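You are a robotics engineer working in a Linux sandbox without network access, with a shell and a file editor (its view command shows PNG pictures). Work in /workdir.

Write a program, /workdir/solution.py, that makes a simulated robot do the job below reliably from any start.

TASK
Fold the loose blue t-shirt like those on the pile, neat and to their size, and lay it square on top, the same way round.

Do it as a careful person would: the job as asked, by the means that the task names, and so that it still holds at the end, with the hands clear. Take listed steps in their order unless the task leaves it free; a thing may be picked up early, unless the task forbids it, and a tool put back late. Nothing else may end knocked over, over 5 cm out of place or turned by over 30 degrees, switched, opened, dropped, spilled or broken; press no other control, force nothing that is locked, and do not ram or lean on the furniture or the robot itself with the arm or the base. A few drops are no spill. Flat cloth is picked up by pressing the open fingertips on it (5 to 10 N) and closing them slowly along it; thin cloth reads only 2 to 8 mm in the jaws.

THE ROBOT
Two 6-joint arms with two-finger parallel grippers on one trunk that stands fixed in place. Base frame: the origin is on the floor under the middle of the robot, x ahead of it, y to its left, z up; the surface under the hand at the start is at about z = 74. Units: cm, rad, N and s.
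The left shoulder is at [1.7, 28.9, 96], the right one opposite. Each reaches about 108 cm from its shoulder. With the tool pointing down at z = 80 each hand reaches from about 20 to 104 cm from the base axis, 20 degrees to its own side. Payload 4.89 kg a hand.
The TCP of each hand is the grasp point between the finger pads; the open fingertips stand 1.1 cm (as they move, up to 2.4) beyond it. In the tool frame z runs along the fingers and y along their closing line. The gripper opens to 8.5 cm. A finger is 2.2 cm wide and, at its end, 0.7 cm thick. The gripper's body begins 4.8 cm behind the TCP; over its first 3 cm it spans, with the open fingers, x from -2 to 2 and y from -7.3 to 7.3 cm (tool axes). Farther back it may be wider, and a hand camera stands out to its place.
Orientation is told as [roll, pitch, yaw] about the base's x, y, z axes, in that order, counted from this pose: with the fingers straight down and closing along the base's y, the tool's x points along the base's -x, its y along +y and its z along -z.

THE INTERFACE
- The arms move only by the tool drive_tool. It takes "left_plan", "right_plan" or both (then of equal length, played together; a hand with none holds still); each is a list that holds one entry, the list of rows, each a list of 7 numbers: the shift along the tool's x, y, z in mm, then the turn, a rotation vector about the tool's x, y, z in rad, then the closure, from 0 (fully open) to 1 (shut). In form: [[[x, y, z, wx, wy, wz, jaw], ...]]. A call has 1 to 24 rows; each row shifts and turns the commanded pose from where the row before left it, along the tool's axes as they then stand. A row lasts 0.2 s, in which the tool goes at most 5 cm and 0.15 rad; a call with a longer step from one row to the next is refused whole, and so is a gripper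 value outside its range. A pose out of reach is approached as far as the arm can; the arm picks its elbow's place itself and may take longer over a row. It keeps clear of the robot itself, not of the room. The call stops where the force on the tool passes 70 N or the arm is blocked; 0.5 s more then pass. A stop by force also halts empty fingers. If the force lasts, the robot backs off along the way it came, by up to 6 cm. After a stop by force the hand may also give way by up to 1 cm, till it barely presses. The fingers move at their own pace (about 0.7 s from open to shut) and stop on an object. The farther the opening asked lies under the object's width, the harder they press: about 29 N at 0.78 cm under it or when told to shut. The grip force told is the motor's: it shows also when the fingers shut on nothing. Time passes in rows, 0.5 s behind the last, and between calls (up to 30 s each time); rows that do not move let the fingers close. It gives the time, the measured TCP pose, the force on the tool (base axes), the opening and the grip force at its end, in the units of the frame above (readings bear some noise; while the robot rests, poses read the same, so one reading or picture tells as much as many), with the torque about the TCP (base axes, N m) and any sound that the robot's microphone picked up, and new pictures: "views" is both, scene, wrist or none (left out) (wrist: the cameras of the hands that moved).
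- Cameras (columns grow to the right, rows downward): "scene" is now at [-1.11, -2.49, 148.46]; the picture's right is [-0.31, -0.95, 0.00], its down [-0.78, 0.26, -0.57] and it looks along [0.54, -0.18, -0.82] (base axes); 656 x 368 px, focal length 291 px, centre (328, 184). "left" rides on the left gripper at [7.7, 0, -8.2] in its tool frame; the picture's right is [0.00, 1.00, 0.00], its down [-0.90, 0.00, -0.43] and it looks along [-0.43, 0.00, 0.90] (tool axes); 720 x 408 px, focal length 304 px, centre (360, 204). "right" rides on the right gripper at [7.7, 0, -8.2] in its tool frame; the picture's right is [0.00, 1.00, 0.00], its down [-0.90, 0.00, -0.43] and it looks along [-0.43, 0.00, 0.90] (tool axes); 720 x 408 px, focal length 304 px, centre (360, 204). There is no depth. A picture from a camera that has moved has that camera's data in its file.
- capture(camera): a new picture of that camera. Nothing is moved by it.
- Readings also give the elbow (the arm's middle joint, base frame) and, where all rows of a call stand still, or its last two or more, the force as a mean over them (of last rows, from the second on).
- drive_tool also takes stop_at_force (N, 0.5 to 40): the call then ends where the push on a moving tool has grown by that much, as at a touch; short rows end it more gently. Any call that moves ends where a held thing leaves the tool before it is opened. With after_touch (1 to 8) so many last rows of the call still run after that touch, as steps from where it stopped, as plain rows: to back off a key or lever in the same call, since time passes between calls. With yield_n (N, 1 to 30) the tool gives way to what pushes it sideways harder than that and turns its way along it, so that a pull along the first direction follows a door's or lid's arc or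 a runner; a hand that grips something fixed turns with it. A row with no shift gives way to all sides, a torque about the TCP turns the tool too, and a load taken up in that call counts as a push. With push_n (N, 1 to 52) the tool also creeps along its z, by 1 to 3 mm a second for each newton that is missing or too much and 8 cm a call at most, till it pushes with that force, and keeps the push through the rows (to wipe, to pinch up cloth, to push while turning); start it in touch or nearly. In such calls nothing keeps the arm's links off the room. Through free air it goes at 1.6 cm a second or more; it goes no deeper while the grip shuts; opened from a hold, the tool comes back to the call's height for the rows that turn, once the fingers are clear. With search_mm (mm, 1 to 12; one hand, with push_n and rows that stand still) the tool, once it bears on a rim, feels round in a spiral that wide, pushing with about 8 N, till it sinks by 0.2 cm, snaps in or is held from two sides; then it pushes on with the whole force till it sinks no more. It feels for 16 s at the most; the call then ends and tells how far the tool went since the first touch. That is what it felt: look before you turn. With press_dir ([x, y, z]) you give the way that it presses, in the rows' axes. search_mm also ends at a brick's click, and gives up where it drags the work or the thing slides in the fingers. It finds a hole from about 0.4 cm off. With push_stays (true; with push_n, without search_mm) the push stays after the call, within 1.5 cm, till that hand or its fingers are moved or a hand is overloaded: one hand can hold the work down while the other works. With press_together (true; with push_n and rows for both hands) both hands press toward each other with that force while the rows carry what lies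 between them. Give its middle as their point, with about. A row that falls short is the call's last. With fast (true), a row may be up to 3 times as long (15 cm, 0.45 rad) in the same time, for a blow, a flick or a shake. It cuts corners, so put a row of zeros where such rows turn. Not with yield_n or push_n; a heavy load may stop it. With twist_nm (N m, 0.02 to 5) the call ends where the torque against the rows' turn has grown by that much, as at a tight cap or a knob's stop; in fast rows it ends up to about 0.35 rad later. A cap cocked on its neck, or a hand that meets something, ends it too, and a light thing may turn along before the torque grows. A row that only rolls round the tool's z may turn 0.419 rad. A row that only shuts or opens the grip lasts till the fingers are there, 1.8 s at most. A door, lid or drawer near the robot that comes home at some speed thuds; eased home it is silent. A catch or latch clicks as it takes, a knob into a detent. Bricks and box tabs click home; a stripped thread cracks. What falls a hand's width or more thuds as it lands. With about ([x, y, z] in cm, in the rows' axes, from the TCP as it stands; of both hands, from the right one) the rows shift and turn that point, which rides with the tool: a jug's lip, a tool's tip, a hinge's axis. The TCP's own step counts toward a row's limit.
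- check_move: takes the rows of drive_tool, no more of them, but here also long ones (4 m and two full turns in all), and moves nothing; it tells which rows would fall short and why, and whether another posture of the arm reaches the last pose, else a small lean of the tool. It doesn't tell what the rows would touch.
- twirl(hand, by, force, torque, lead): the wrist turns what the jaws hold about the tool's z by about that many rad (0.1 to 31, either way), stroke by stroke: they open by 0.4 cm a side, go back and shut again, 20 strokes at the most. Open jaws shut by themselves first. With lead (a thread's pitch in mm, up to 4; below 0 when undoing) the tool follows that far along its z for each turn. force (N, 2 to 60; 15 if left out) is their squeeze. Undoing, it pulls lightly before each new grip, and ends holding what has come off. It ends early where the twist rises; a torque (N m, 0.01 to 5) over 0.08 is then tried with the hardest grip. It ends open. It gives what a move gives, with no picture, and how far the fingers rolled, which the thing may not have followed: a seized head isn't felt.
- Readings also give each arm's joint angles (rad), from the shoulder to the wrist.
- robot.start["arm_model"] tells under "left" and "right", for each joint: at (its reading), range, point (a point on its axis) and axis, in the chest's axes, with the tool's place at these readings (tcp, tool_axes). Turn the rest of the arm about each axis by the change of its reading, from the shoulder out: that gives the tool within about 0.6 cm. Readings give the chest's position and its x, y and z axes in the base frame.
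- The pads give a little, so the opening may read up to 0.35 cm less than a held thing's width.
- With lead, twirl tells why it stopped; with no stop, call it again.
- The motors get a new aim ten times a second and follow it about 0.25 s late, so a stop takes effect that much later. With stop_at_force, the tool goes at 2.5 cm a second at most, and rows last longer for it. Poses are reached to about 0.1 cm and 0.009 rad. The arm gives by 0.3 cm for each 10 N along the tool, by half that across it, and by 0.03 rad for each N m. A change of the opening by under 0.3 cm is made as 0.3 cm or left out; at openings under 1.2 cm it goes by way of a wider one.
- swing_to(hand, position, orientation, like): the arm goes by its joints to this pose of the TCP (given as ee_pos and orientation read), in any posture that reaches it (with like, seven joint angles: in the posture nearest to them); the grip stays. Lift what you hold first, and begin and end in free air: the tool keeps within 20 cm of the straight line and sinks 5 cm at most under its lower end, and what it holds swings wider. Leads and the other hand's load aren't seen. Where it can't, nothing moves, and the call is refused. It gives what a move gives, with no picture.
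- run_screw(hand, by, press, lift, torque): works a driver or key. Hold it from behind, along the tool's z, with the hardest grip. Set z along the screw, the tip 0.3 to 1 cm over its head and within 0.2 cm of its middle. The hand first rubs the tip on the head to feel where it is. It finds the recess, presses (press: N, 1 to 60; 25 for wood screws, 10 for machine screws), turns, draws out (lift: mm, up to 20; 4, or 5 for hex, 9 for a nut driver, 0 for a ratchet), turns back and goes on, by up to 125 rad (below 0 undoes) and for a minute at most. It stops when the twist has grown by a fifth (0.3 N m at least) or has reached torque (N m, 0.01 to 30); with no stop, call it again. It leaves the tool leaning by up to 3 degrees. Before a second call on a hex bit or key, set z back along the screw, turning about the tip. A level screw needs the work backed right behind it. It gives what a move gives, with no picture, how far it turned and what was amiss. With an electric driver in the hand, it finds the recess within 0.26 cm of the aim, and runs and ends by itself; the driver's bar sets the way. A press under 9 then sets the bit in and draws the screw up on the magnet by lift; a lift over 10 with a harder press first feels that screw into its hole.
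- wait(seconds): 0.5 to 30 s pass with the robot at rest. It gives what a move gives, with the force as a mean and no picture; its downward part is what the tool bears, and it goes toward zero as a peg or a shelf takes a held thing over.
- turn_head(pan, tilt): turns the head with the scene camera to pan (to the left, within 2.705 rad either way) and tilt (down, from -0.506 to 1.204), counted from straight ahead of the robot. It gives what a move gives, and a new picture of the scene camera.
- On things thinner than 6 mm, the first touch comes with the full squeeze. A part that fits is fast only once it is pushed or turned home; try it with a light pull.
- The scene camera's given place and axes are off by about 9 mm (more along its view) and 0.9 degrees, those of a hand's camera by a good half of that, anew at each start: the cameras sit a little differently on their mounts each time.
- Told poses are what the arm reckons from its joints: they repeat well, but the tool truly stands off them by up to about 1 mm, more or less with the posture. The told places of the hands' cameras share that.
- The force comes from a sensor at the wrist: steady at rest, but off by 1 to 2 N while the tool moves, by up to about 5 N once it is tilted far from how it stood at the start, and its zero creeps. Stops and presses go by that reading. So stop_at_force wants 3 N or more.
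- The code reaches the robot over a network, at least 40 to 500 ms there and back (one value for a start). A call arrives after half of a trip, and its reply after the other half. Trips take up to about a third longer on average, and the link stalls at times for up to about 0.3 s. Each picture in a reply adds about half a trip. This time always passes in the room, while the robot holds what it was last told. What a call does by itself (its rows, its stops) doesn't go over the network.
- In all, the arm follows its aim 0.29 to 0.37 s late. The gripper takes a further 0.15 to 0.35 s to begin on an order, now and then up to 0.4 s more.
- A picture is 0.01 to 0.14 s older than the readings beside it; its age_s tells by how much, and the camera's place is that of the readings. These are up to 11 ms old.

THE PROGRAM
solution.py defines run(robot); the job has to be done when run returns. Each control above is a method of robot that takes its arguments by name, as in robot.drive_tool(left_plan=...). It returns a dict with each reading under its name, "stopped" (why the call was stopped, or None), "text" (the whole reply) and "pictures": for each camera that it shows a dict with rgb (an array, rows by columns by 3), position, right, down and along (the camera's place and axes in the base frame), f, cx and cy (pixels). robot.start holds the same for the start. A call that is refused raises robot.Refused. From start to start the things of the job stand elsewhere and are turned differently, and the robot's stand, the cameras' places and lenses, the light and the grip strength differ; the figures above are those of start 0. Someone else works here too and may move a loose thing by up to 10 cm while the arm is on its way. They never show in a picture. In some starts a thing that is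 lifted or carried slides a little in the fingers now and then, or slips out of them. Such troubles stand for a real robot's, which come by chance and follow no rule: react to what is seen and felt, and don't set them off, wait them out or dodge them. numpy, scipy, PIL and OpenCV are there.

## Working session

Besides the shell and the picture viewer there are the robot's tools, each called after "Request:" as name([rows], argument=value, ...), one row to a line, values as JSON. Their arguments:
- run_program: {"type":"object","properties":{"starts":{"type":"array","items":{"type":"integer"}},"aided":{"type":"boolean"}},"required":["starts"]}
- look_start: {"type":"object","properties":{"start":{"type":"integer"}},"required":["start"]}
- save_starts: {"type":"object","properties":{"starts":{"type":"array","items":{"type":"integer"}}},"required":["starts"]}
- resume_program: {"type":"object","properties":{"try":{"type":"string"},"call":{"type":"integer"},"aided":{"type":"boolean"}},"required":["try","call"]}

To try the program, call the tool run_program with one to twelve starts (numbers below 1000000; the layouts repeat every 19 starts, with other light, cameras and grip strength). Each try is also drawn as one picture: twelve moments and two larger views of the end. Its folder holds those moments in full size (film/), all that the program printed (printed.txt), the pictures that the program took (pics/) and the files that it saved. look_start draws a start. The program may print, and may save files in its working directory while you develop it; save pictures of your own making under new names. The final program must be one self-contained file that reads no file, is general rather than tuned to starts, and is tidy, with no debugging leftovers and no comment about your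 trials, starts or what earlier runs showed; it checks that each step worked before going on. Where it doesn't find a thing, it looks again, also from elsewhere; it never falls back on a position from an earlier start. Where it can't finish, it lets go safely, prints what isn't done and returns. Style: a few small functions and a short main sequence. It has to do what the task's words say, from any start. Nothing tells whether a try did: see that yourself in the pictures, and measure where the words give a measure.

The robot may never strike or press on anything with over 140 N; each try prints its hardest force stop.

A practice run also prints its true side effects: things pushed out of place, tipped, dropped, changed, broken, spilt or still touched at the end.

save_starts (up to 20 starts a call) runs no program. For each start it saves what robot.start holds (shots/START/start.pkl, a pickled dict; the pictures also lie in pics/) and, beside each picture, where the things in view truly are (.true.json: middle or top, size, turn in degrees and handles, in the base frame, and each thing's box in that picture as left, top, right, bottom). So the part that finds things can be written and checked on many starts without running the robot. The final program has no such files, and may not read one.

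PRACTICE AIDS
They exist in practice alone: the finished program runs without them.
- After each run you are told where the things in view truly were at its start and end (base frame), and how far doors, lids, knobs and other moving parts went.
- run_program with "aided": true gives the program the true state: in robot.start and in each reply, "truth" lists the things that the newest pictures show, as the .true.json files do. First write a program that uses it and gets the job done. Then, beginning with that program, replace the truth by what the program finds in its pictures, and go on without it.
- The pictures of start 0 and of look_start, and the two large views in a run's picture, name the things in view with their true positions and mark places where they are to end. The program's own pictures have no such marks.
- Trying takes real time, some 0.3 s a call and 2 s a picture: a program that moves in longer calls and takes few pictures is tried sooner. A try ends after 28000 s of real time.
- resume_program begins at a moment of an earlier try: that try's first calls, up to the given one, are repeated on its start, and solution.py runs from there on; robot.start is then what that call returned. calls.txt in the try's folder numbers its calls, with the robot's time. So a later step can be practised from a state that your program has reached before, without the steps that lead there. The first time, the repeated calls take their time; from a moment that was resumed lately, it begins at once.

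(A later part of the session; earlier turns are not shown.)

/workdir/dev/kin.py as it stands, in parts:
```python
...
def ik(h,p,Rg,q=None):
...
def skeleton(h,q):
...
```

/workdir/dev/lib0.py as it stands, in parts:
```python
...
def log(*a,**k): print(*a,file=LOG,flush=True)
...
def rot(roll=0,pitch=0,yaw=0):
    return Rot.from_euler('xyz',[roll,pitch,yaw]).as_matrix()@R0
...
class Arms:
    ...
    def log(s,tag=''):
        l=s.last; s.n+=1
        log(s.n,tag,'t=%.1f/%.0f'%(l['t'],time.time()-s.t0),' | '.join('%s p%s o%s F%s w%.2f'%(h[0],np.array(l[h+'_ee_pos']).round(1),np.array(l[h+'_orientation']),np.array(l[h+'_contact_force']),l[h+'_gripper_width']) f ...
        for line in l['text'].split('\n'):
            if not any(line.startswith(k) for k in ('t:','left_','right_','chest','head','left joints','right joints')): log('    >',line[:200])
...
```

View /workdir/my/a.png

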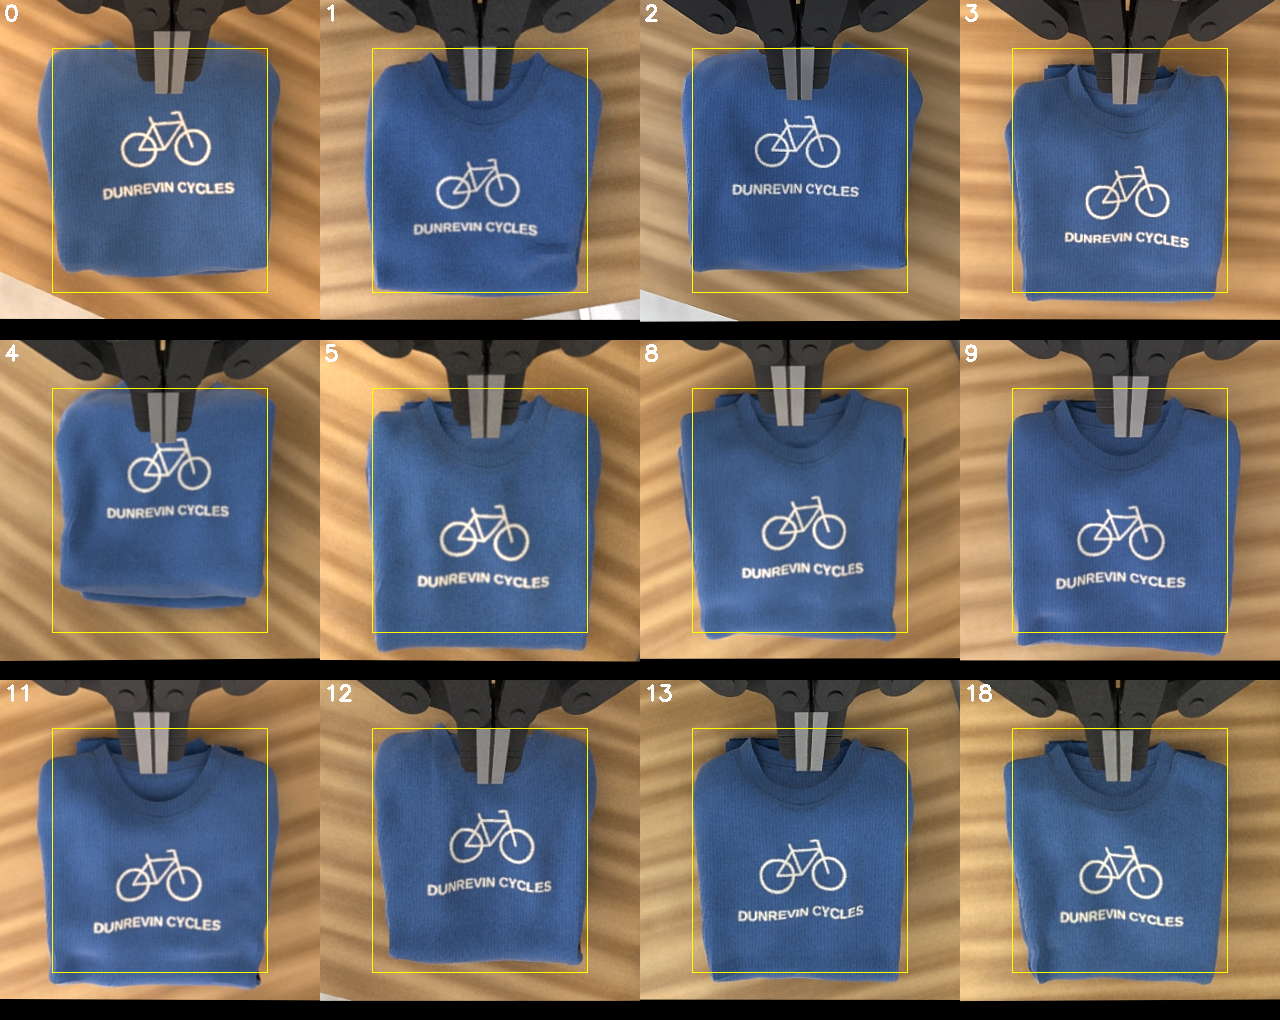

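```bash
cd /workdir/dev; cat > an.py <<'EOF'
import re,sys,glob,ast
for d in sorted(glob.glob('/workdir/runs/%s_start*'%sys.argv[1]),key=lambda d:int(d.split('start')[-1])):
    L=open(d+'/log.txt').read().split('\n')
    out=[];prev=''
    for l in L:
        if l.startswith('TRUTH'):
            own=ast.literal_eval(re.search(r'own\(u,v,z\) (\[\[.*?\]\])',l).group(1))
            out.append('%s %4.1f,%4.1f'%(prev[:3],own[0][1],own[1][1]))
        elif re.match(r'\d+ ',l): prev=l.split()[1]
    print(d.split('start')[-1].ljust(3),L[0][4:].ljust(11),' | '.join(out[1:-1]))
EOF
python3 an.py 007; python3 -c "
from kin import *
from lib0 import rot
def clear2(pl,Rl,pr,Rr):
    ql,el=ik('left',np.array(pl,float),Rl); qr,er=ik('right',np.array(pr,float),Rr)
    a,la=skeleton('left',ql); b,lb=skeleton('right',qr)
    D=np.linalg.norm(a[:,None]-b[None],axis=2); la=np.array(la); lb=np.array(lb)
    r={(x,y):round(float(D[la==x][:,lb==y].min()),1) for x in set(la) for y in set(lb)}
    return [(str(k[0])+'-'+str(k[1]),v) for k,v in sorted(r.items(),key=lambda kv:kv[1])[:6]],qr.round(2)
for a in [([36.7,-47.6,86.2],rot(-.02,-.22,-1.15),[43.1,-62.3,86.4],rot(0,0,1.99)),
([31.2,-37.7,82.6],rot(0,0,-1.74),[28.6,-52.7,82.4],rot(0,0,1.4)),
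([33.4,-38.3,86.3],rot(0,0,-1.26),[37.3,-53.3,85.5],rot(0,0,1.89)),
([42.2,-40.6,88.7],rot(0,-.05,-1.01),[49.4,-54.4,87.8],rot(0,0,2.13)),
([36.9,-37.4,82.3],rot(0,0,-1.14),[43,-51.5,81.8],rot(0,0,2.01)),
([38.6,-54.4,84.9],rot(.05,-.55,-1.33),[41.8,-68.6,84.8],rot(0,0,1.82)),
([35.7,-22.3,85.4],rot(0,0,.14),[78.7,-15.3,86.6],rot(0,0,.14)),
([36.4,-27,82.4],rot(.33,0,.14),[79.7,-21.3,82.6],rot(.39,0,.14)),
([50,25,100],rot(),[47.4,9.7,93.3],rot(-.09,.27,1.07)),
([50,25,100],rot(),[49.4,6.9,95.1],rot(-.05,.38,1.53)),
]: print(*clear2(*a))
"; grep -A1 -E "^(8|9) " ../runs/006_start18/printed.txt | cut -c1-150
```

```text
0   a 0.55 7.5  rel  5.0,-1.4 | lif  4.7,-3.0 | lif  4.4,-4.1 | lif  9.5,-5.9 | lif  9.6,-6.0 | car  7.4,-6.7 | lay  9.8,-6.8 | lay 10.9,-6.3 | rel 10.9,-6.3
1   b 0.55 7.5  rel  3.9,-4.0 | lif  4.4,-3.5 | lif  3.8,-3.8 | lif  8.8,-8.5 | lif  8.9,-8.6 | car  7.0,-9.4 | lay  7.5,-10.0 | lay  8.1,-10.9 | rel  8.1,-11.0
2   c 0.55 7.5  rel  3.7,-4.5 | lif  4.2,-4.1 | lif  4.2,-4.5 | lif  5.7,-6.1 | lif  5.6,-6.3 | car  4.8,-6.2 | lay  5.5,-6.4 | lay  5.8,-6.3 | rel  5.8,-6.3
3   a 0.47 7.5  rel  4.3,-2.1 | lif  5.8,-2.1 | lif  6.3,-1.9 | lif 10.3,-3.2 | lif 10.5,-3.2 | car  6.2,-4.1 | lay  8.8,-4.1 | lay 10.0,-3.6 | rel 10.0,-3.5
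4   b 0.47 7.5  rel  4.0,-3.7 | lif  4.5,-3.8 | lif  4.4,-3.6 | lif  5.4,-3.4 | lif  5.6,-3.6 | car  4.1,-3.3 | lay  4.3,-4.1 | lay  4.8,-3.6 | rel  4.7,-3.7
5   c 0.47 7.5  rel  3.7,-3.7 | lif  5.5,-3.5 | lif  5.5,-3.8 | lif  7.0,-4.6 | lif  7.0,-4.8 | car  5.7,-4.4 | lay  6.6,-5.0 | lay  5.7,-5.1 | rel  5.8,-5.0
8   a 0.4 7     rel  4.9,-2.1 | lif  6.7,-2.1 | lif  8.0,-2.2 | lif 11.8,-3.2 | lif 12.3,-3.2 | car  7.7,-4.3 | lay  9.4,-4.0 | lay 10.1,-4.3 | rel 10.1,-4.3
9   b 0.4 7     rel  3.2,-4.8 | lif  3.5,-5.3 | lif  4.3,-5.3 | lif  5.3,-5.8 | lif  4.8,-5.3 | car  2.6,-6.7 | lay  3.6,-5.9 | lay  4.9,-6.1 | rel  4.9,-6.1
11  c 0.4 7     rel  4.0,-4.1 | lif  6.3,-3.4 | lif  6.5,-3.4 | lif  8.6,-4.3 | lif  8.7,-4.4 | car  5.7,-4.9 | lay  7.5,-4.3 | lay  8.3,-6.3 | rel  8.4,-6.2
12  a 0.5 6.5   rel  4.2,-1.9 | lif  5.5,-1.5 | lif  6.8,-2.0 | lif  9.9,-3.8 | lif 10.3,-3.8 | car  4.6,-4.2 | lay  6.7,-3.8 | lay  6.3,-4.6 | rel  6.4,-4.6
13  b 0.5 6.5   rel  3.7,-2.8 | lif  2.6,-3.4 | lif  3.6,-2.8 | lif  7.2,-3.7 | lif  7.5,-3.5 | car  1.9,-5.9 | lay  2.9,-5.4 | lay  3.8,-5.4 | rel  3.7,-5.5
18  c 0.5 6.5   rel  3.0,-4.4 | lif  4.1,-3.3 | lif  5.8,-5.0 | lif  9.0,-7.5 | lif  9.1,-7.5 | car  5.7,-8.1 | lay  6.5,-8.5 | lay  8.3,-9.3 | rel  8.3,-9.3
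[('tool-w2', 12.3), ('tool-w1', 12.3), ('w2-w2', 12.5), ('w2-w1', 12.5), ('w2-upper', 13.8), ('w1-upper', 13.8)] [-0.82  0.06  0.    2.3   2.36  1.57 -2.81]
[('w2-w2', 10.3), ('w2-w1', 10.3), ('tool-w2', 10.3), ('tool-w1', 10.3), ('w2-upper', 11.3), ('w1-upper', 11.3)] [-1.01 -0.36  0.    2.77  2.41  1.57 -2.41]
[('w2-w2', 8.8), ('w2-w1', 8.8), ('tool-w2', 8.8), ('tool-w1', 8.8), ('w2-upper', 14.8), ('w1-upper', 14.8)] [-0.76 -0.16  0.    2.53  2.38  1.57 -2.65]
[('tool-w2', 9.3), ('tool-w1', 9.3), ('w2-w2', 9.4), ('w2-w1', 9.4), ('tool-tool', 15.9), ('w2-tool', 16.8)] [-0.58  0.1   0.    2.21  2.31  1.57 -2.71]
[('w2-w2', 8.6), ('w2-w1', 8.6), ('tool-w2', 8.6), ('tool-w1', 8.6), ('w2-tool', 15.4), ('tool-tool', 15.4)] [-0.61  0.09  0.    2.46  2.54  1.57 -2.62]
[('w2-upper', 13.0), ('w1-upper', 13.0), ('tool-w2', 17.4), ('tool-w1', 17.4), ('tool-tool', 17.7), ('tool-upper', 17.8)] [-0.94  0.15  0.    2.26  2.41  1.57 -2.76]
[('w2-upper', 12.7), ('tool-upper', 13.6), ('w1-upper', 13.7), ('w2-elbow', 16.5), ('tool-elbow', 16.6), ('w1-elbow', 18.6)] [0.18 0.79 0.   1.18 1.97 1.57 0.04]
[('w2-upper', 9.3), ('w1-upper', 9.3), ('tool-upper', 16.3), ('w1-elbow', 17.4), ('w2-elbow', 17.7), ('fore-upper', 18.4)] [-0.02  0.81  0.    1.29  2.03  1.19 -0.18]
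[('tool-w2', 8.8), ('tool-tool', 8.8), ('w2-w2', 11.6), ('w2-tool', 11.6), ('cam-tool', 12.2), ('cam-w2', 13.5)] [ 0.75  0.6   0.    1.29  1.66  1.74 -0.31]
[('tool-w2', 9.2), ('tool-tool', 9.2), ('w2-w2', 11.3), ('w2-tool', 11.3), ('cam-tool', 13.5), ('cam-w2', 14.5)] [ 0.75  0.58  0.    1.29  1.63  1.87 -0.75]
8 lift t=40.1/271 l p[74.  13.4 93.6] o[-0.01  0.   -0.02] F[ 0.   0.3 -0.6] w0.28 | r p[33.4 13.9 93.7] o[-0.01  0.01 -0.02] F[-0.3 -0.5  1.2] w0.44
    > right hand out of reach, approached as far as the arm can: row 11 (row 11: the arm would meet the other arm; short by 0.4 cm and 0.0 rad)
9 lay t=41.2/284 l p[74.1 15.  93.6] o[-0.    0.   -0.03] F[-0.2  0.1 -0.6] w0.28 | r p[33.5 14.4 93.7] o[-0.    0.01 -0.02] F[-0.1 -0.2  0.8] w0.44
    > right hand out of reach, approached as far as the arm can: row 1 (row 1: the arm would meet the other arm; short by 1.2 cm and 0.0 rad)
```

```bash
cd /workdir && ls && ls dev runs && cat dev/lib0.py
```

```text
dev
my
pics
runs
shots
solution.py
start0
dev:
an.py
e1.py
e2.py
e3.py
e4.py
e5.py
fin.py
kin.py
lib0.py
log.txt
mont.py
reach.py
util.py

runs:
002_start0
003_start0
004_start0
005_start0
005_start10
005_start6
006_start1
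006_start10
006_start18
006_start6
006_start7
006_start8
007_start0
007_start1
007_start11
007_start12
007_start13
007_start18
007_start2
007_start3
007_start4
007_start5
007_start8
007_start9
import numpy as np, cv2, time
from scipy.spatial.transform import Rotation as Rot
np.set_printoptions(precision=2,suppress=True,linewidth=200)
LOG=open('log.txt','w')
def log(*a,**k): print(*a,file=LOG,flush=True)
R0=np.diag([-1.,1.,-1.])
HANDS=('left','right')
Z=np.array([0,0,1.])
def rot(roll=0,pitch=0,yaw=0):
    return Rot.from_euler('xyz',[roll,pitch,yaw]).as_matrix()@R0
def about(axis,a): return Rot.from_rotvec(np.asarray(axis,float)*a).as_matrix()
class Arms:
    def __init__(s,robot):
        s.r=robot; s.last=robot.start; s.t0=time.time(); s.n=0
        s.jaw={h:float(np.clip(1-robot.start[h+'_gripper_width']/8.5,0,1)) for h in HANDS}
        for h in HANDS:
            if s.jaw[h]>0.88: s.jaw[h]=1.0
        s.sync()
    def sync(s):
        s.p={h:np.array(s.last[h+'_ee_pos'],float) for h in HANDS}
        s.R={h:rot(*s.last[h+'_orientation']) for h in HANDS}
    def log(s,tag=''):
        l=s.last; s.n+=1
        log(s.n,tag,'t=%.1f/%.0f'%(l['t'],time.time()-s.t0),' | '.join('%s p%s o%s F%s w%.2f'%(h[0],np.array(l[h+'_ee_pos']).round(1),np.array(l[h+'_orientation']),np.array(l[h+'_contact_force']),l[h+'_gripper_width']) for h in HANDS),flush=True)
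        for line in l['text'].split('\n'):
            if not any(line.startswith(k) for k in ('t:','left_','right_','chest','head','left joints','right joints')): log('    >',line[:200])
    def play(s,paths,tag='',**kw):
        """paths: hand -> list of (p,R,jaw), one a row"""
        n=len(next(iter(paths.values())))
        views=kw.pop('views',None)
        for i in range(0,n,24):
            plans={}
            for h,path in paths.items():
                rows=[]
                for p,R,j in path[i:i+24]:
                    d=s.R[h].T@(np.array(p)-s.p[h])*10
                    w=Rot.from_matrix(s.R[h].T@R).as_rotvec()
                    rows.append([*map(float,d),*map(float,w),float(np.clip(j,0,1))])
                    s.p[h]=np.array(p,float); s.R[h]=R; s.jaw[h]=j
                plans[h+'_plan']=[rows]
            k=dict(kw)
            if views and i+24>=n: k['views']=views
            s.last=s.r.drive_tool(**plans,**k)
            s.log(tag)
            if s.last['stopped']: break
        s.sync()
        return s.last
    def go(s,*legs,step=4.0,turn=0.12,n=1,tag='',**kw):
        """legs: dicts hand -> (p,R,jaw), None keeps"""
        hs=[h for h in HANDS if any(h in g for g in legs)]
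        cur={h:(s.p[h],s.R[h],s.jaw[h]) for h in hs}
        paths={h:[] for h in hs}
        for g in legs:
            m=g.get('n',n); G={}
            for h in hs:
                p,R,j=[c if x is None else x for x,c in zip(g.get(h,(None,None,None)),cur[h])]
                p=np.array(p,float)
                w=Rot.from_matrix(cur[h][1].T@R).as_rotvec()
                G[h]=(p,R,j,w)
                m=max(m,int(np.ceil(np.linalg.norm(p-cur[h][0])/g.get('step',step))),int(np.ceil(np.linalg.norm(w)/turn)))
            for h in hs:
                p0,Ra,j0=cur[h]; p,R,j,w=G[h]
                paths[h]+=[(p0+(p-p0)*t,Ra@Rot.from_rotvec(w*t).as_matrix(),j0+(j-j0)*t) for t in np.arange(1,m+1)/m]
                cur[h]=(p,R,j)
        return s.play(paths,tag=tag,**kw)
    def cap(s,cam):
        r=s.r.capture(camera=cam); s.n+=1; return r
def thing(rep,name):
    t=rep['truth']
    return [x for x in t if x['name']==name]
TIP=2.4
def tip_pose(tip,R,jaw=None): return (np.array(tip)-R[:,2]*TIP,R,jaw)
def pinch(A,P,R,jaw=0.6,force=7,z=74.3,views=None):
    A.go({h:([*P[h][:2],z+7],R[h],jaw) for h in P},{h:([*P[h][:2],z+2.6],R[h],jaw) for h in P},tag='above',views=views)
    A.go({**{h:(None,None,None) for h in P},'n':3},{**{h:(None,None,0.84) for h in P},'n':max(1,int((0.84-jaw)/0.075))},{h:(None,None,1.0) for h in P},push_n=force,tag='pinch')
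def show(rep):
    for t in thing(rep,'blue t-shirt'):
        c=np.array(t['own_corners']); n=np.array(t['neck']); u,v=FR
        log('TRUTH top',t['top_z'],'open',t['lies_open'],'neck',n,'own(u,v,z)',[[round(float(x),1) for x in ((p-n)@u,(p-n)@v,p[2])] for p in c],'corners',[[round(float(x),1) for x in ((p-n)@u,(p-n)@v,p[2])] for p in np.array(t['corners'])])


F={0: 291.1, 1: 252.2, 2: 219.6, 3: 291.5, 4: 286.6, 5: 295.8, 6: 244.2, 7: 255.7, 8: 247.7, 9: 304.4, 10: 227.7, 11: 222.0, 12: 232.3, 13: 260.3, 14: 291.9, 15: 296.9, 16: 242.4, 17: 222.2, 18: 272.7}
def which(robot):
    f=robot.start['pictures']['scene']['f']
    return min(F,key=lambda k:abs(F[k]-f))
def look(A,m,yaw=0,z=100,views='wrist',park=(50,25,100)):
    A.go({'left':(park,rot(),None)},step=4.8,turn=0.145,tag='park')
    R=rot(0,0.44,yaw)
    A.go({'right':(np.array([m[0],m[1],z])+np.array([np.cos(yaw),np.sin(yaw),0])*7,R,1)},step=4.8,turn=0.145,views=views,tag='look')
    show(A.last)
def frame(sh):
    c=np.array(sh['own_corners']); hem=(c[0]+c[1])/2; neck=np.array(sh['neck'])
    u=(neck-hem); u[2]=0; u/=np.linalg.norm(u); v=np.array([-u[1],u[0],0])
    return hem,u,v
FR=[np.array([1.,0,0]),np.array([0,1.,0])]

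SH={'left':np.array([6,42,96.]),'right':np.array([6,-42,96.])}
def leaned(h,tip,R,least=0.0):
    d=SH[h]-tip; d[2]=0; D=np.linalg.norm(d); r=np.sqrt(D*D-13.4**2)
    for a in np.arange(least,1.15,0.01):
        if np.hypot(r-26.6*np.sin(a)-10*np.cos(a),tip[2]+26.6*np.cos(a)-10*np.sin(a)-96)<80.0: break
    return about(np.cross(Z,d/D),a)@R
def hp(h,tip,yaw,jaw=None,least=0.0):
    tip=np.array(tip,float)
    return tip_pose(tip,leaned(h,tip,rot(0,0,yaw),least),jaw)
def pinch(A,P,yaw,jaw=0.6,force=7,z=74.3,views=None):
    A.go({h:hp(h,[*P[h][:2],z+7],yaw[h],jaw) for h in P},{h:hp(h,[*P[h][:2],z+0.4],yaw[h],jaw) for h in P},tag='above',views=views,step=4.5,turn=0.14)
    A.go({**{h:(None,None,None) for h in P},'n':3},{**{h:(None,None,0.84) for h in P},'n':max(1,int((0.84-jaw)/0.075))},{h:(None,None,1.0) for h in P},push_n=force,tag='pinch')
```

```bash
cd /workdir && cat dev/e5.py && cat dev/kin.py && cat dev/util.py && cat dev/fin.py && cat dev/mont.py
```

```text
def release(A,out,jaw=0.7):
    A.go({**{h:(None,None,jaw) for h in HANDS},'n':1},{'n':1},{h:(A.p[h]+out*2+Z*3,None,None) for h in HANDS},{h:(A.p[h]+Z*9,None,None) for h in HANDS},step=3,tag='release',views='scene')
    show(A.last)
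def side(A,o,u,v,sg,up,down,W):
    yaw=np.arctan2(u[1],u[0]); P={'left':o+u*43+v*sg*W,'right':o+u*3+v*sg*W}
    pinch(A,P,{h:yaw for h in P},jaw=0.58)
    st={'left':u*0.3,'right':-u*0.3}
    at=lambda d,h:{k:hp(k,[*(P[k]+st[k]+v*sg*d)[:2],74+h],yaw,least=0.015*(h-3)*(k=='right' and h>3)) for k in P}
    A.go(*[at(*x) for x in up],{'n':2},step=2.5,tag='lift')
    A.go(*[at(*x) for x in down],step=2,tag='lay')
    release(A,v*sg)
VAR={0:('a',0.55,7.5),1:('b',0.55,7.5),2:('c',0.55,7.5),3:('a',0.47,7.5),4:('b',0.47,7.5),5:('c',0.47,7.5),
     8:('a',0.4,7),9:('b',0.4,7),11:('c',0.4,7),12:('a',0.5,6.5),13:('b',0.5,6.5),18:('c',0.5,6.5)}
def run(robot):
    A=Arms(robot)
    way,jaw,gv=VAR[which(robot)]; log('VAR',way,jaw,gv)
    sh=thing(robot.start,'blue t-shirt')[0]; pl=thing(robot.start,'folded blue t-shirt')[0]
    o,u,v=frame(sh); FR[:]=u,v; yaw=np.arctan2(u[1],u[0]); W=9.4
    ym=(o+u*24)[1]; sg=1 if ym<2 else -1; d=float(np.clip(abs(ym-2)+2,6,16))
    side(A,o,u,v,sg,[(0,3),(-5,13),(-12,21)],[(-8,16),(5,3),(d,1)],W)
    o=np.array(thing(A.last,'blue t-shirt')[0]['neck'])-u*48.4
    side(A,o,u,v,-sg,[(0,3),(-3,10),(-9,17),(-17.5,19.7)],[(-16,17),(-1,3),(1,1)],W)
    t=thing(A.last,'blue t-shirt')[0]; o=np.array(t['neck'])-u*48.4
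    o=o+v*np.mean((np.array(t['corners'])-o)@v)
    Y={'left':yaw-np.pi/2,'right':yaw+np.pi/2}; S={'left':1,'right':-1}
    P={h:o+u*24.3+v*gv*S[h] for h in HANDS}
    A.go({h:hp(h,[*(P[h]+v*S[h]*10)[:2],88],Y[h],jaw) for h in HANDS},step=4.8,turn=0.145,views='wrist')
    pinch(A,P,Y,jaw=jaw)
    def at(c,z,a):
        vv=np.array([-np.sin(a),np.cos(a),0])
        return {k:hp(k,[*(c+vv*S[k]*(gv+0.2))[:2],z],a-S[k]*np.pi/2) for k in HANDS}
    m=o+u*24.3
    for du,h in {'a':[(0,12),(0,20),(0,24),(0,29)],'b':[(4,12),(9,20),(14,24),(20,29)],'c':[(-4,12),(-9,20),(-14,24),(-20,29)]}[way]:
        A.go(at(m+u*du,74+h,yaw),step=2,tag='lift',views='scene'); show(A.last)
    pc=np.array(pl['centre']); th=np.radians(pl['yaw']+90); pu=np.array([np.cos(th),np.sin(th),0]); FR[:]=pu,np.cross(Z,pu)
    c0=m+u*du; c1=pc+pu*13
    A.go(*[at(c0+(c1-c0)*(3*t*t-2*t**3),103.5,yaw+(th-yaw)*t) for t in np.arange(1,19)/18],{'n':4},step=4.9,turn=0.145,tag='carry',views='both'); show(A.last)
    A.go(at(pc+pu*11,99,th),at(pc+pu*1,90,th),step=2,tag='lay',views='scene'); show(A.last)
    A.go(at(pc-pu*9,82,th),at(pc-pu*12,79.3,th),step=2,tag='lay',views='wrist'); show(A.last)
    release(A,-pu)
    look(A,pc,th,z=97,park=(45,10,100))
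    t=thing(A.last,'blue t-shirt')[0]
    log('END rel pile: corners',[[round(float(x),1) for x in ((p-pc)@FR[0],(p-pc)@FR[1],p[2])] for p in np.array(t['corners']+[t['neck']])])
import numpy as np,pickle
from scipy.spatial.transform import Rotation as Rot
M=pickle.load(open('/workdir/shots/0/start.pkl','rb'))['arm_model']
def fk(h,q):
    m=M[h]; R=np.eye(3); t=np.zeros(3); pts=[];axs=[]
    for i in range(7):
        a=np.array(m['axis'][i]); p=np.array(m['point'][i])
        pts.append(R@p+t); axs.append(R@a)
        Ri=Rot.from_rotvec(a*(q[i]-m['at'][i])).as_matrix()
        t=t+R@(p-Ri@p); R=R@Ri
    off=np.array([0,0,96.])
    return R@np.array(m['tcp'])+t+off,R@np.array(m['tool_axes']).T,np.array(pts)+off,np.array(axs)
def ik(h,p,Rg,q=None):
    m=M[h]; q=np.array(m['at'] if q is None else q,float); lo,hi=np.array(m['range']).T
    for it in range(150):
        P,R,pts,axs=fk(h,q)
        e=np.r_[p-P,20*Rot.from_matrix(Rg@R.T).as_rotvec()]
        if np.linalg.norm(e)<0.02: break
        J=np.vstack([np.cross(axs,P-pts).T,20*axs.T])
        dq=J.T@np.linalg.solve(J@J.T+4*np.eye(6),e)
        q=np.clip(q+dq*min(1,0.3/np.abs(dq).max()),lo,hi)
    return q,np.linalg.norm(e)
def skeleton(h,q):
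    P,R,pts,axs=fk(h,q)
    off=pts[1]-pts[0]
    top=P-R[:,2]*24.2
    chain=[pts[1],pts[3]+off,pts[3],pts[4],pts[5],top,P-R[:,2]*6]
    out=[];lab=[]
    for k,(a,b) in enumerate(zip(chain,chain[1:])):
        for t in np.linspace(0,1,12): out.append(a+(b-a)*t); lab.append(['upper','elbow','fore','w1','w2','tool'][k])
    cam=P+R@np.array([7.7,0,-8.2]); out.append(cam); lab.append('cam')
    return np.array(out),lab
def clear(pl,Rl,pr,Rr):
    ql,el=ik('left',np.array(pl,float),Rl); qr,er=ik('right',np.array(pr,float),Rr)
    a,la=skeleton('left',ql); b,lb=skeleton('right',qr)
    D=np.linalg.norm(a[:,None]-b[None],axis=2); i,j=np.unravel_index(D.argmin(),D.shape)
    return round(D.min(),1),la[i],lb[j],round(el,1),round(er,1)
import numpy as np, cv2, json, pickle
def loadpic(path):
    p=json.load(open(path+'.json'))
    p={k:(np.array(v) if isinstance(v,list) else v) for k,v in p.items()}
    p['rgb']=cv2.imread(path+'.png')[:,:,::-1].copy()
    return p
def project(p,X):
    d=np.asarray(X,float)-p['position']
    z=d@p['along']
    return np.stack([p['cx']+p['f']*(d@p['right'])/z,p['cy']+p['f']*(d@p['down'])/z],-1)
def ortho(p,o,yaw,z,ur,vr,res=0.1):
    u=np.array([np.cos(yaw),np.sin(yaw)]); v=np.array([-u[1],u[0]])
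    U,V=np.meshgrid(np.arange(ur[1],ur[0],-res),np.arange(vr[1],vr[0],-res),indexing='ij')
    X=np.dstack([o[0]+U*u[0]+V*v[0],o[1]+U*u[1]+V*v[1],np.full(U.shape,z)])
    px=project(p,X).astype(np.float32)
    return cv2.remap(p['rgb'],px[...,0]-.5,px[...,1]-.5,cv2.INTER_LINEAR)
def grid(im,ur,vr,res=0.1,step=5):
    im=im.copy()
    ov=im.copy()
    for a in range(int(np.ceil(ur[0]/step))*step,int(ur[1])+1,step):
        r=int(round((ur[1]-a)/res)); cv2.line(ov,(0,r),(im.shape[1],r),(255,255,255),1); cv2.putText(im,str(a),(2,r-2),0,.4,(255,255,0),1);cv2.putText(ov,str(a),(2,r-2),0,.4,(255,255,0),1)
    for a in range(int(np.ceil(vr[0]/step))*step,int(vr[1])+1,step):
        c=int(round((vr[1]-a)/res)); cv2.line(ov,(c,0),(c,im.shape[0]),(255,255,255),1); cv2.putText(im,str(a),(c+2,12),0,.4,(255,255,0),1);cv2.putText(ov,str(a),(c+2,12),0,.4,(255,255,0),1)
    return cv2.addWeighted(im,.8,ov,.2,0)
def save(n,im): cv2.imwrite('/workdir/my/'+n+'.png',np.ascontiguousarray(im[:,:,::-1]))
import sys,glob
from util import *
def pile(s):
    t=json.load(open(f'/workdir/shots/{s%19}/pics/000_scene.true.json'))['things']
    p=[x for x in t if x['name'].startswith('folded')][0]
    return np.array(p['centre']),np.radians(p['yaw']+90)
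if __name__=='__main__':
    ims=[]
    for d in sorted(glob.glob('/workdir/runs/%s_start*'%sys.argv[1]),key=lambda d:int(d.split('start')[-1])):
        s=int(d.split('start')[-1]); c,th=pile(s)
        p=loadpic(sorted(glob.glob(d+'/pics/*right.png'))[-1][:-4])
        im=ortho(p,c,th,80,(-17,17),(-16,16),.1)
        im=np.clip(im*(110/im[120:220,100:220,2].mean()*1.3),0,255).astype(np.uint8)
        cv2.rectangle(im,(int(160-107.5),170-122),(int(160+107.5),170+122),(255,255,0),1)
        cv2.putText(im,str(s),(4,20),0,.7,(255,255,255),2); ims.append(im)
    n=int(sys.argv[2]) if len(sys.argv)>2 else 4
    while len(ims)%n: ims.append(ims[0]*0)
    save('a',np.vstack([np.hstack(ims[i:i+n]) for i in range(0,len(ims),n)]))
import sys,glob,cv2,numpy as np
def mont(files,cols=3,out='a',w=640):
    ims=[]
    for f in files:
        im=cv2.imread(f); im=cv2.resize(im,(w,int(w*0.565)),interpolation=cv2.INTER_AREA)
        cv2.putText(im,f.split('/')[-1][:-4],(5,18),0,.6,(0,255,255),2); ims.append(im)
    while len(ims)%cols: ims.append(ims[0]*0)
    cv2.imwrite('/workdir/my/%s.png'%out,np.vstack([np.hstack(ims[i:i+cols]) for i in range(0,len(ims),cols)]))
if __name__=='__main__':
    d=glob.glob('/workdir/runs/%s_*'%sys.argv[1])[0]
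    fs=[]
    for pat in sys.argv[3:]: fs+=sorted(glob.glob(d+'/pics/'+pat+'.png'))
    mont(fs,int(sys.argv[2]))
```

```bash
cd /workdir && cd dev && python fin.py 007 6 && cat ../runs/007_start13/log.txt | cut -c1-330 && cat ../shots/0/pics/000_scene.true.json | head -c 3500
```

```text
VAR b 0.5 6.5
1 above t=3.7/4 l p[73.2 13.4 77.2] o[0.   0.   0.34] F[0.3 0.2 0. ] w3.56 | r p[35.5 -0.1 77.1] o[0.   0.   0.35] F[-0.3  0.3  0.6] w3.61
2 pinch t=12.0/99 l p[73.2 13.4 76.6] o[-0.    0.    0.34] F[-2.2 -1.4  8. ] w0.39 | r p[35.5 -0.1 76.6] o[-0.   -0.    0.34] F[ 0.9 -0.5  7.4] w0.39
3 lift t=15.6/139 l p[77.5  2.2 97. ] o[0.01 0.   0.35] F[-1.  -0.2 -0.4] w0.37 | r p[ 38.9 -12.   97. ] o[ 0.11 -0.24  0.34] F[1.3 0.9 0.4] w0.39
4 lay t=19.5/182 l p[71.6 19.1 77.5] o[ 0.   -0.01  0.35] F[-0.7 -0.9  0.4] w0.37 | r p[33.4  5.4 77.4] o[-0.   -0.    0.34] F[1.1 0.1 2.2] w0.39
5 release t=22.4/213 l p[71.5 19.2 86.4] o[ 0.   -0.01  0.35] F[ 0.1 -0.4 -0.6] w2.55 | r p[33.4  5.4 86.4] o[-0.   -0.    0.34] F[-0.2  0.6  0. ] w2.60
TRUTH top 76.3 open 0.77 neck [78.3 13.8 74.2] own(u,v,z) [[-47.7, 1.7, 74.2], [-47.7, -16.9, 75.3], [-9.2, -27.5, 74.2], [-11.2, -4.7, 74.1]] corners [[-47.8, 9.0, 75.3], [-47.7, -16.9, 75.3], [-9.2, -27.5, 74.2], [-1.0, 9.2, 75.3]]
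6 above t=24.4/218 l p[76.4  3.  77.1] o[-0.01  0.    0.34] F[ 0.4 -0.4  0. ] w3.56 | r p[ 38.8 -10.4  77.2] o[ 0.   -0.    0.35] F[-0.1  0.1  0.7] w3.61
7 pinch t=32.7/341 l p[76.4  3.  76.7] o[-0.01  0.    0.34] F[0.8 1.2 6.1] w0.37 | r p[ 38.8 -10.4  76.6] o[ 0.   -0.    0.35] F[-0.6 -0.5  8.3] w0.44
8 lift t=36.7/432 l p[70.7 19.7 95.7] o[0.   0.   0.34] F[-0.5 -0.1 -0.6] w0.37 | r p[32.3  5.5 95.7] o[ 0.17 -0.18  0.32] F[ 0.5 -0.3  0.4] w0.39
9 lay t=40.4/513 l p[77.1  2.3 77.5] o[ 0.   -0.01  0.35] F[-0.8  0.3  0.3] w0.37 | r p[ 39.  -11.4  77.4] o[ 0.   -0.    0.35] F[0.1 0.5 0.8] w0.37
10 release t=43.0/530 l p[77.1  2.4 86.5] o[-0.01 -0.    0.35] F[ 0.  -0.1 -0.4] w2.55 | r p[ 39.  -11.4  86.5] o[ 0.   -0.    0.35] F[-0.5  0.   0.4] w2.55
TRUTH top 76.5 open 0.52 neck [79.2 11.8 74.2] own(u,v,z) [[-47.8, 3.7, 74.2], [-47.6, -2.8, 74.1], [-9.6, 3.2, 74.4], [-11.2, -4.6, 74.5]] corners [[-47.4, 10.7, 75.2], [-47.5, -9.3, 74.7], [-0.4, -8.9, 75.9], [-0.6, 9.2, 74.9]]
11  t=46.0/534 l p[50.9 19.6 90.5] o[-0.01  0.   -1.23] F[ 0.2 -0.2  0.1] w4.16 | r p[ 61.9 -11.4  90.3] o[-0.    0.    1.92] F[-0.9  0.3  0.5] w4.12
12 above t=48.0/539 l p[54.2 10.3 77.1] o[ 0.01  0.   -1.22] F[ 0.4 -0.1 -0.1] w4.16 | r p[58.6 -2.  77.1] o[-0.    0.    1.92] F[-0.4  0.2  0.5] w4.12
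13 pinch t=52.2/596 l p[54.3 10.3 76.8] o[ 0.    0.   -1.22] F[1.2 0.8 7.9] w0.48 | r p[58.6 -2.  76.8] o[ 0.   -0.    1.91] F[-1.7 -0.7  7.4] w0.64
14 lift t=54.4/655 l p[57.8 11.7 88. ] o[ 0.    0.   -1.23] F[ 0.3 -0.6 -0.3] w0.48 | r p[62.3 -0.9 88.1] o[0.   0.   1.92] F[-0.2  0.4 -0.2] w0.64
TRUTH top 87.3 open 0.37 neck [76.3 11.  74.2] own(u,v,z) [[-33.6, 2.6, 74.2], [-33.3, -3.4, 74.2], [-10.2, 3.7, 74.8], [-12.1, -4.8, 74.1]] corners [[-33.8, 9.7, 75.2], [-33.2, -9.9, 74.8], [-0.4, -9.0, 75.5], [-0.7, 9.1, 74.8]]
15 lift t=56.1/707 l p[62.6 13.4 96.4] o[ 0.    0.   -1.23] F[ 0.2 -0.5 -0.6] w0.48 | r p[67.1  0.8 96.4] o[0.   0.   1.92] F[ 0.1  0.4 -0.4] w0.64
TRUTH top 95.6 open 0.19 neck [72.8  9.2 74.2] own(u,v,z) [[-15.8, 3.6, 74.1], [-15.2, -2.8, 74.2], [-6.6, 4.0, 78.4], [-10.3, -0.3, 78.1]] corners [[-17.7, 10.2, 75.0], [-16.2, -9.2, 74.6], [-0.6, -9.3, 74.2], [-0.5, 9.1, 74.2]]
16 lift t=57.8/745 l p[ 67.3  15.  100.4] o[ 0.    0.   -1.22] F[-0.1 -0.3 -0.7] w0.48 | r p[ 71.8   2.5 100.4] o[-0.   -0.    1.92] F[ 0.3  0.4 -0.7] w0.64
TRUTH top 99.6 open 0.09 neck [72.3  8.8 75.8] own(u,v,z) [[-4.4, 7.2, 75.0], [-3.5, -3.7, 75.8], [-0.9, 4.1, 82.3], [-4.3, -0.2, 82.0]] corners [[-8.5, 10.5, 77.1], [-6.5, -8.4, 76.7], [1.4, -9.9, 77.3], [0.1, 10.3, 77.9]]
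17 lift t=59.4/780 l p[ 73.   17.1 105.4] o[ 0.    0.   -1.22] F[ 0.6 -0.7 -0.4] w0.48 | r p[ 77.3   4.5 105.4] o[-0.06 -0.01  1.92] F[0.  0.2 0. ] w0.64
TRUTH top 104.6 open 0.09 neck [78.3 11.  80.9] own(u,v,z) [[-4.4, 7.5, 79.9], [-3.5, -3.5, 80.9], [-0.9, 4.2, 87.3], [-4.3, -0.2, 86.9]] corners [[-8.4, 10.4, 82.1], [-6.8, -8.3, 81.7], [1.1, -9.9, 82.4], [0.2, 10.3, 82.9]]
18 carry t=65.2/875 l p[ 62.  -46.6 105. ] o[ 0.83 -0.56 -2.13] F[ 2.3  0.2 -1. ] w0.44 | r p[ 59.6 -61.2 105.9] o[0.   0.   1.28] F[0.2 2.1 0.5] w0.64
19 carry t=66.7/893 l p[ 62.  -46.6 105. ] o[ 0.83 -0.56 -2.12] F[ 2.5  0.2 -1. ] w0.44 | r p[ 59.6 -61.1 106. ] o[-0.    0.    1.28] F[0.2 2.  0.5] w0.64
TRUTH top 105.4 open 0.09 neck [ 63.  -54.4  82. ] own(u,v,z) [[-2.8, 1.9, 80.8], [-2.0, -5.9, 81.4], [-1.0, 3.0, 88.2], [-3.2, -1.7, 88.3]] corners [[-5.5, -10.5, 82.3], [2.7, -10.3, 84.3], [3.5, 8.0, 84.2], [-5.9, 5.8, 82.0]]
20 lay t=69.6/931 l p[ 51.6 -44.1  92.3] o[ 0.27 -0.27 -1.9 ] F[ 1.3  0.1 -1.1] w0.39 | r p[ 48.  -57.6  92.4] o[-0.    0.01  1.28] F[0.  0.6 0.4] w0.64
TRUTH top 91.6 open 0.18 neck [ 62.  -55.   74.5] own(u,v,z) [[-2.5, 2.9, 78.5], [-2.6, -5.4, 78.5], [-3.3, 3.4, 81.0], [-6.9, -1.0, 79.0]] corners [[-14.6, -9.6, 84.6], [-0.8, -9.8, 75.7], [-0.3, 10.1, 76.0], [-13.9, 9.2, 84.3]]
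21 lay t=72.4/968 l p[ 39.5 -40.9  81.9] o[ 0.    0.   -1.87] F[ 0.4 -1.   1.9] w0.39 | r p[ 35.6 -53.7  81.9] o[-0.   -0.01  1.27] F[1.2 0.1 2.6] w0.64
TRUTH top 81.8 open 0.27 neck [ 58.2 -53.7  78.3] own(u,v,z) [[-2.2, 3.8, 79.0], [-3.0, -5.4, 79.0], [-6.8, 3.8, 80.7], [-6.6, -0.8, 79.0]] corners [[-22.3, -9.4, 79.7], [-1.3, -10.7, 78.8], [-1.4, 11.1, 78.1], [-22.1, 9.8, 78.5]]
22 release t=75.0/989 l p[ 39.5 -40.9  90.8] o[ 0.    0.   -1.87] F[-0.1 -0.4 -0.4] w2.60 | r p[ 35.6 -53.7  90.8] o[ 0.01 -0.01  1.27] F[0.1 0.2 0.4] w2.55
TRUTH top 81.8 open 0.28 neck [ 58.3 -53.6  78.3] own(u,v,z) [[-2.2, 3.7, 78.8], [-3.0, -5.5, 78.7], [-6.6, 3.7, 80.6], [-6.5, -0.8, 78.9]] corners [[-23.1, -9.6, 80.0], [-1.2, -10.7, 78.4], [-1.4, 11.0, 77.9], [-23.0, 9.0, 80.0]]
23 park t=79.3/992 l p[ 45.3  10.  100. ] o[ 0.01  0.   -0.01] F[ 0.  -0.7 -0.2] w2.60 | r p[ 35.6 -53.7  90.8] o[ 0.01 -0.01  1.27] F[0.1 0.2 0.2] w2.55
24 look t=82.5/995 l p[ 45.3  10.  100. ] o[ 0.01  0.   -0.01] F[-0.1 -0.7 -0.1] w2.60 | r p[ 55.7 -52.9  97. ] o[-0.    0.44 -0.3 ] F[-1.   0.   0.2] w0.00
TRUTH top 81.8 open 0.28 neck [ 58.3 -53.6  78.3] own(u,v,z) [[-2.2, 3.7, 78.8], [-3.0, -5.5, 78.7], [-6.6, 3.7, 80.6], [-6.5, -0.8, 78.9]] corners [[-23.1, -9.6, 80.0], [-1.2, -10.7, 78.4], [-1.4, 11.0, 77.9], [-23.0, 9.0, 80.0]]
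END rel pile: corners [[-13.4, -9.4, 80.0], [8.5, -10.6, 78.4], [8.3, 11.1, 77.9], [-13.3, 9.1, 80.0], [9.7, 0.1, 78.3]]
{"time_s": 0.0, "things": [{"name": "blue t-shirt", "centre": [59.1, -13.7, 74.2], "corners": [[30.8, 0.8, 74.2], [35.9, -35.3, 74.3], [75.5, -39.1, 74.3], [67.8, 15.3, 74.3]], "top_z": 74.8, "own_corners": [[30.8, 0.8, 74.2], [35.9, -35.3, 74.3], [75.5, -39.1, 74.3], [67.8, 15.3, 74.3]], "lies_open": 1.0, "neck": [81.3, -10.5, 74.2], "box": [212, 110, 394, 249]}, {"name": "folded blue t-shirt", "centre": [46.0, -52.5, 77.1], "size": [21.5, 24.4, 2.1], "yaw": -66.0, "tilt": 0, "foot_top_z": [76.1, 78.1], "box": [385, 124, 468, 190]}, {"name": "folded blue t-shirt", "centre": [46.8, -51.6, 75.0], "size": [21.5, 24.4, 2.1], "yaw": -69.0, "tilt": 0, "foot_top_z": [73.8, 76.2], "box": [382, 132, 441, 194]}, {"name": "puncture caddy", "centre": [49.0, 38.5, 75.5], "size": [21.6, 27.6, 3.0], "yaw": -90.0, "tilt": 0, "foot_top_z": [74.0, 77.0], "box": [81, 179, 178, 292]}]}
```

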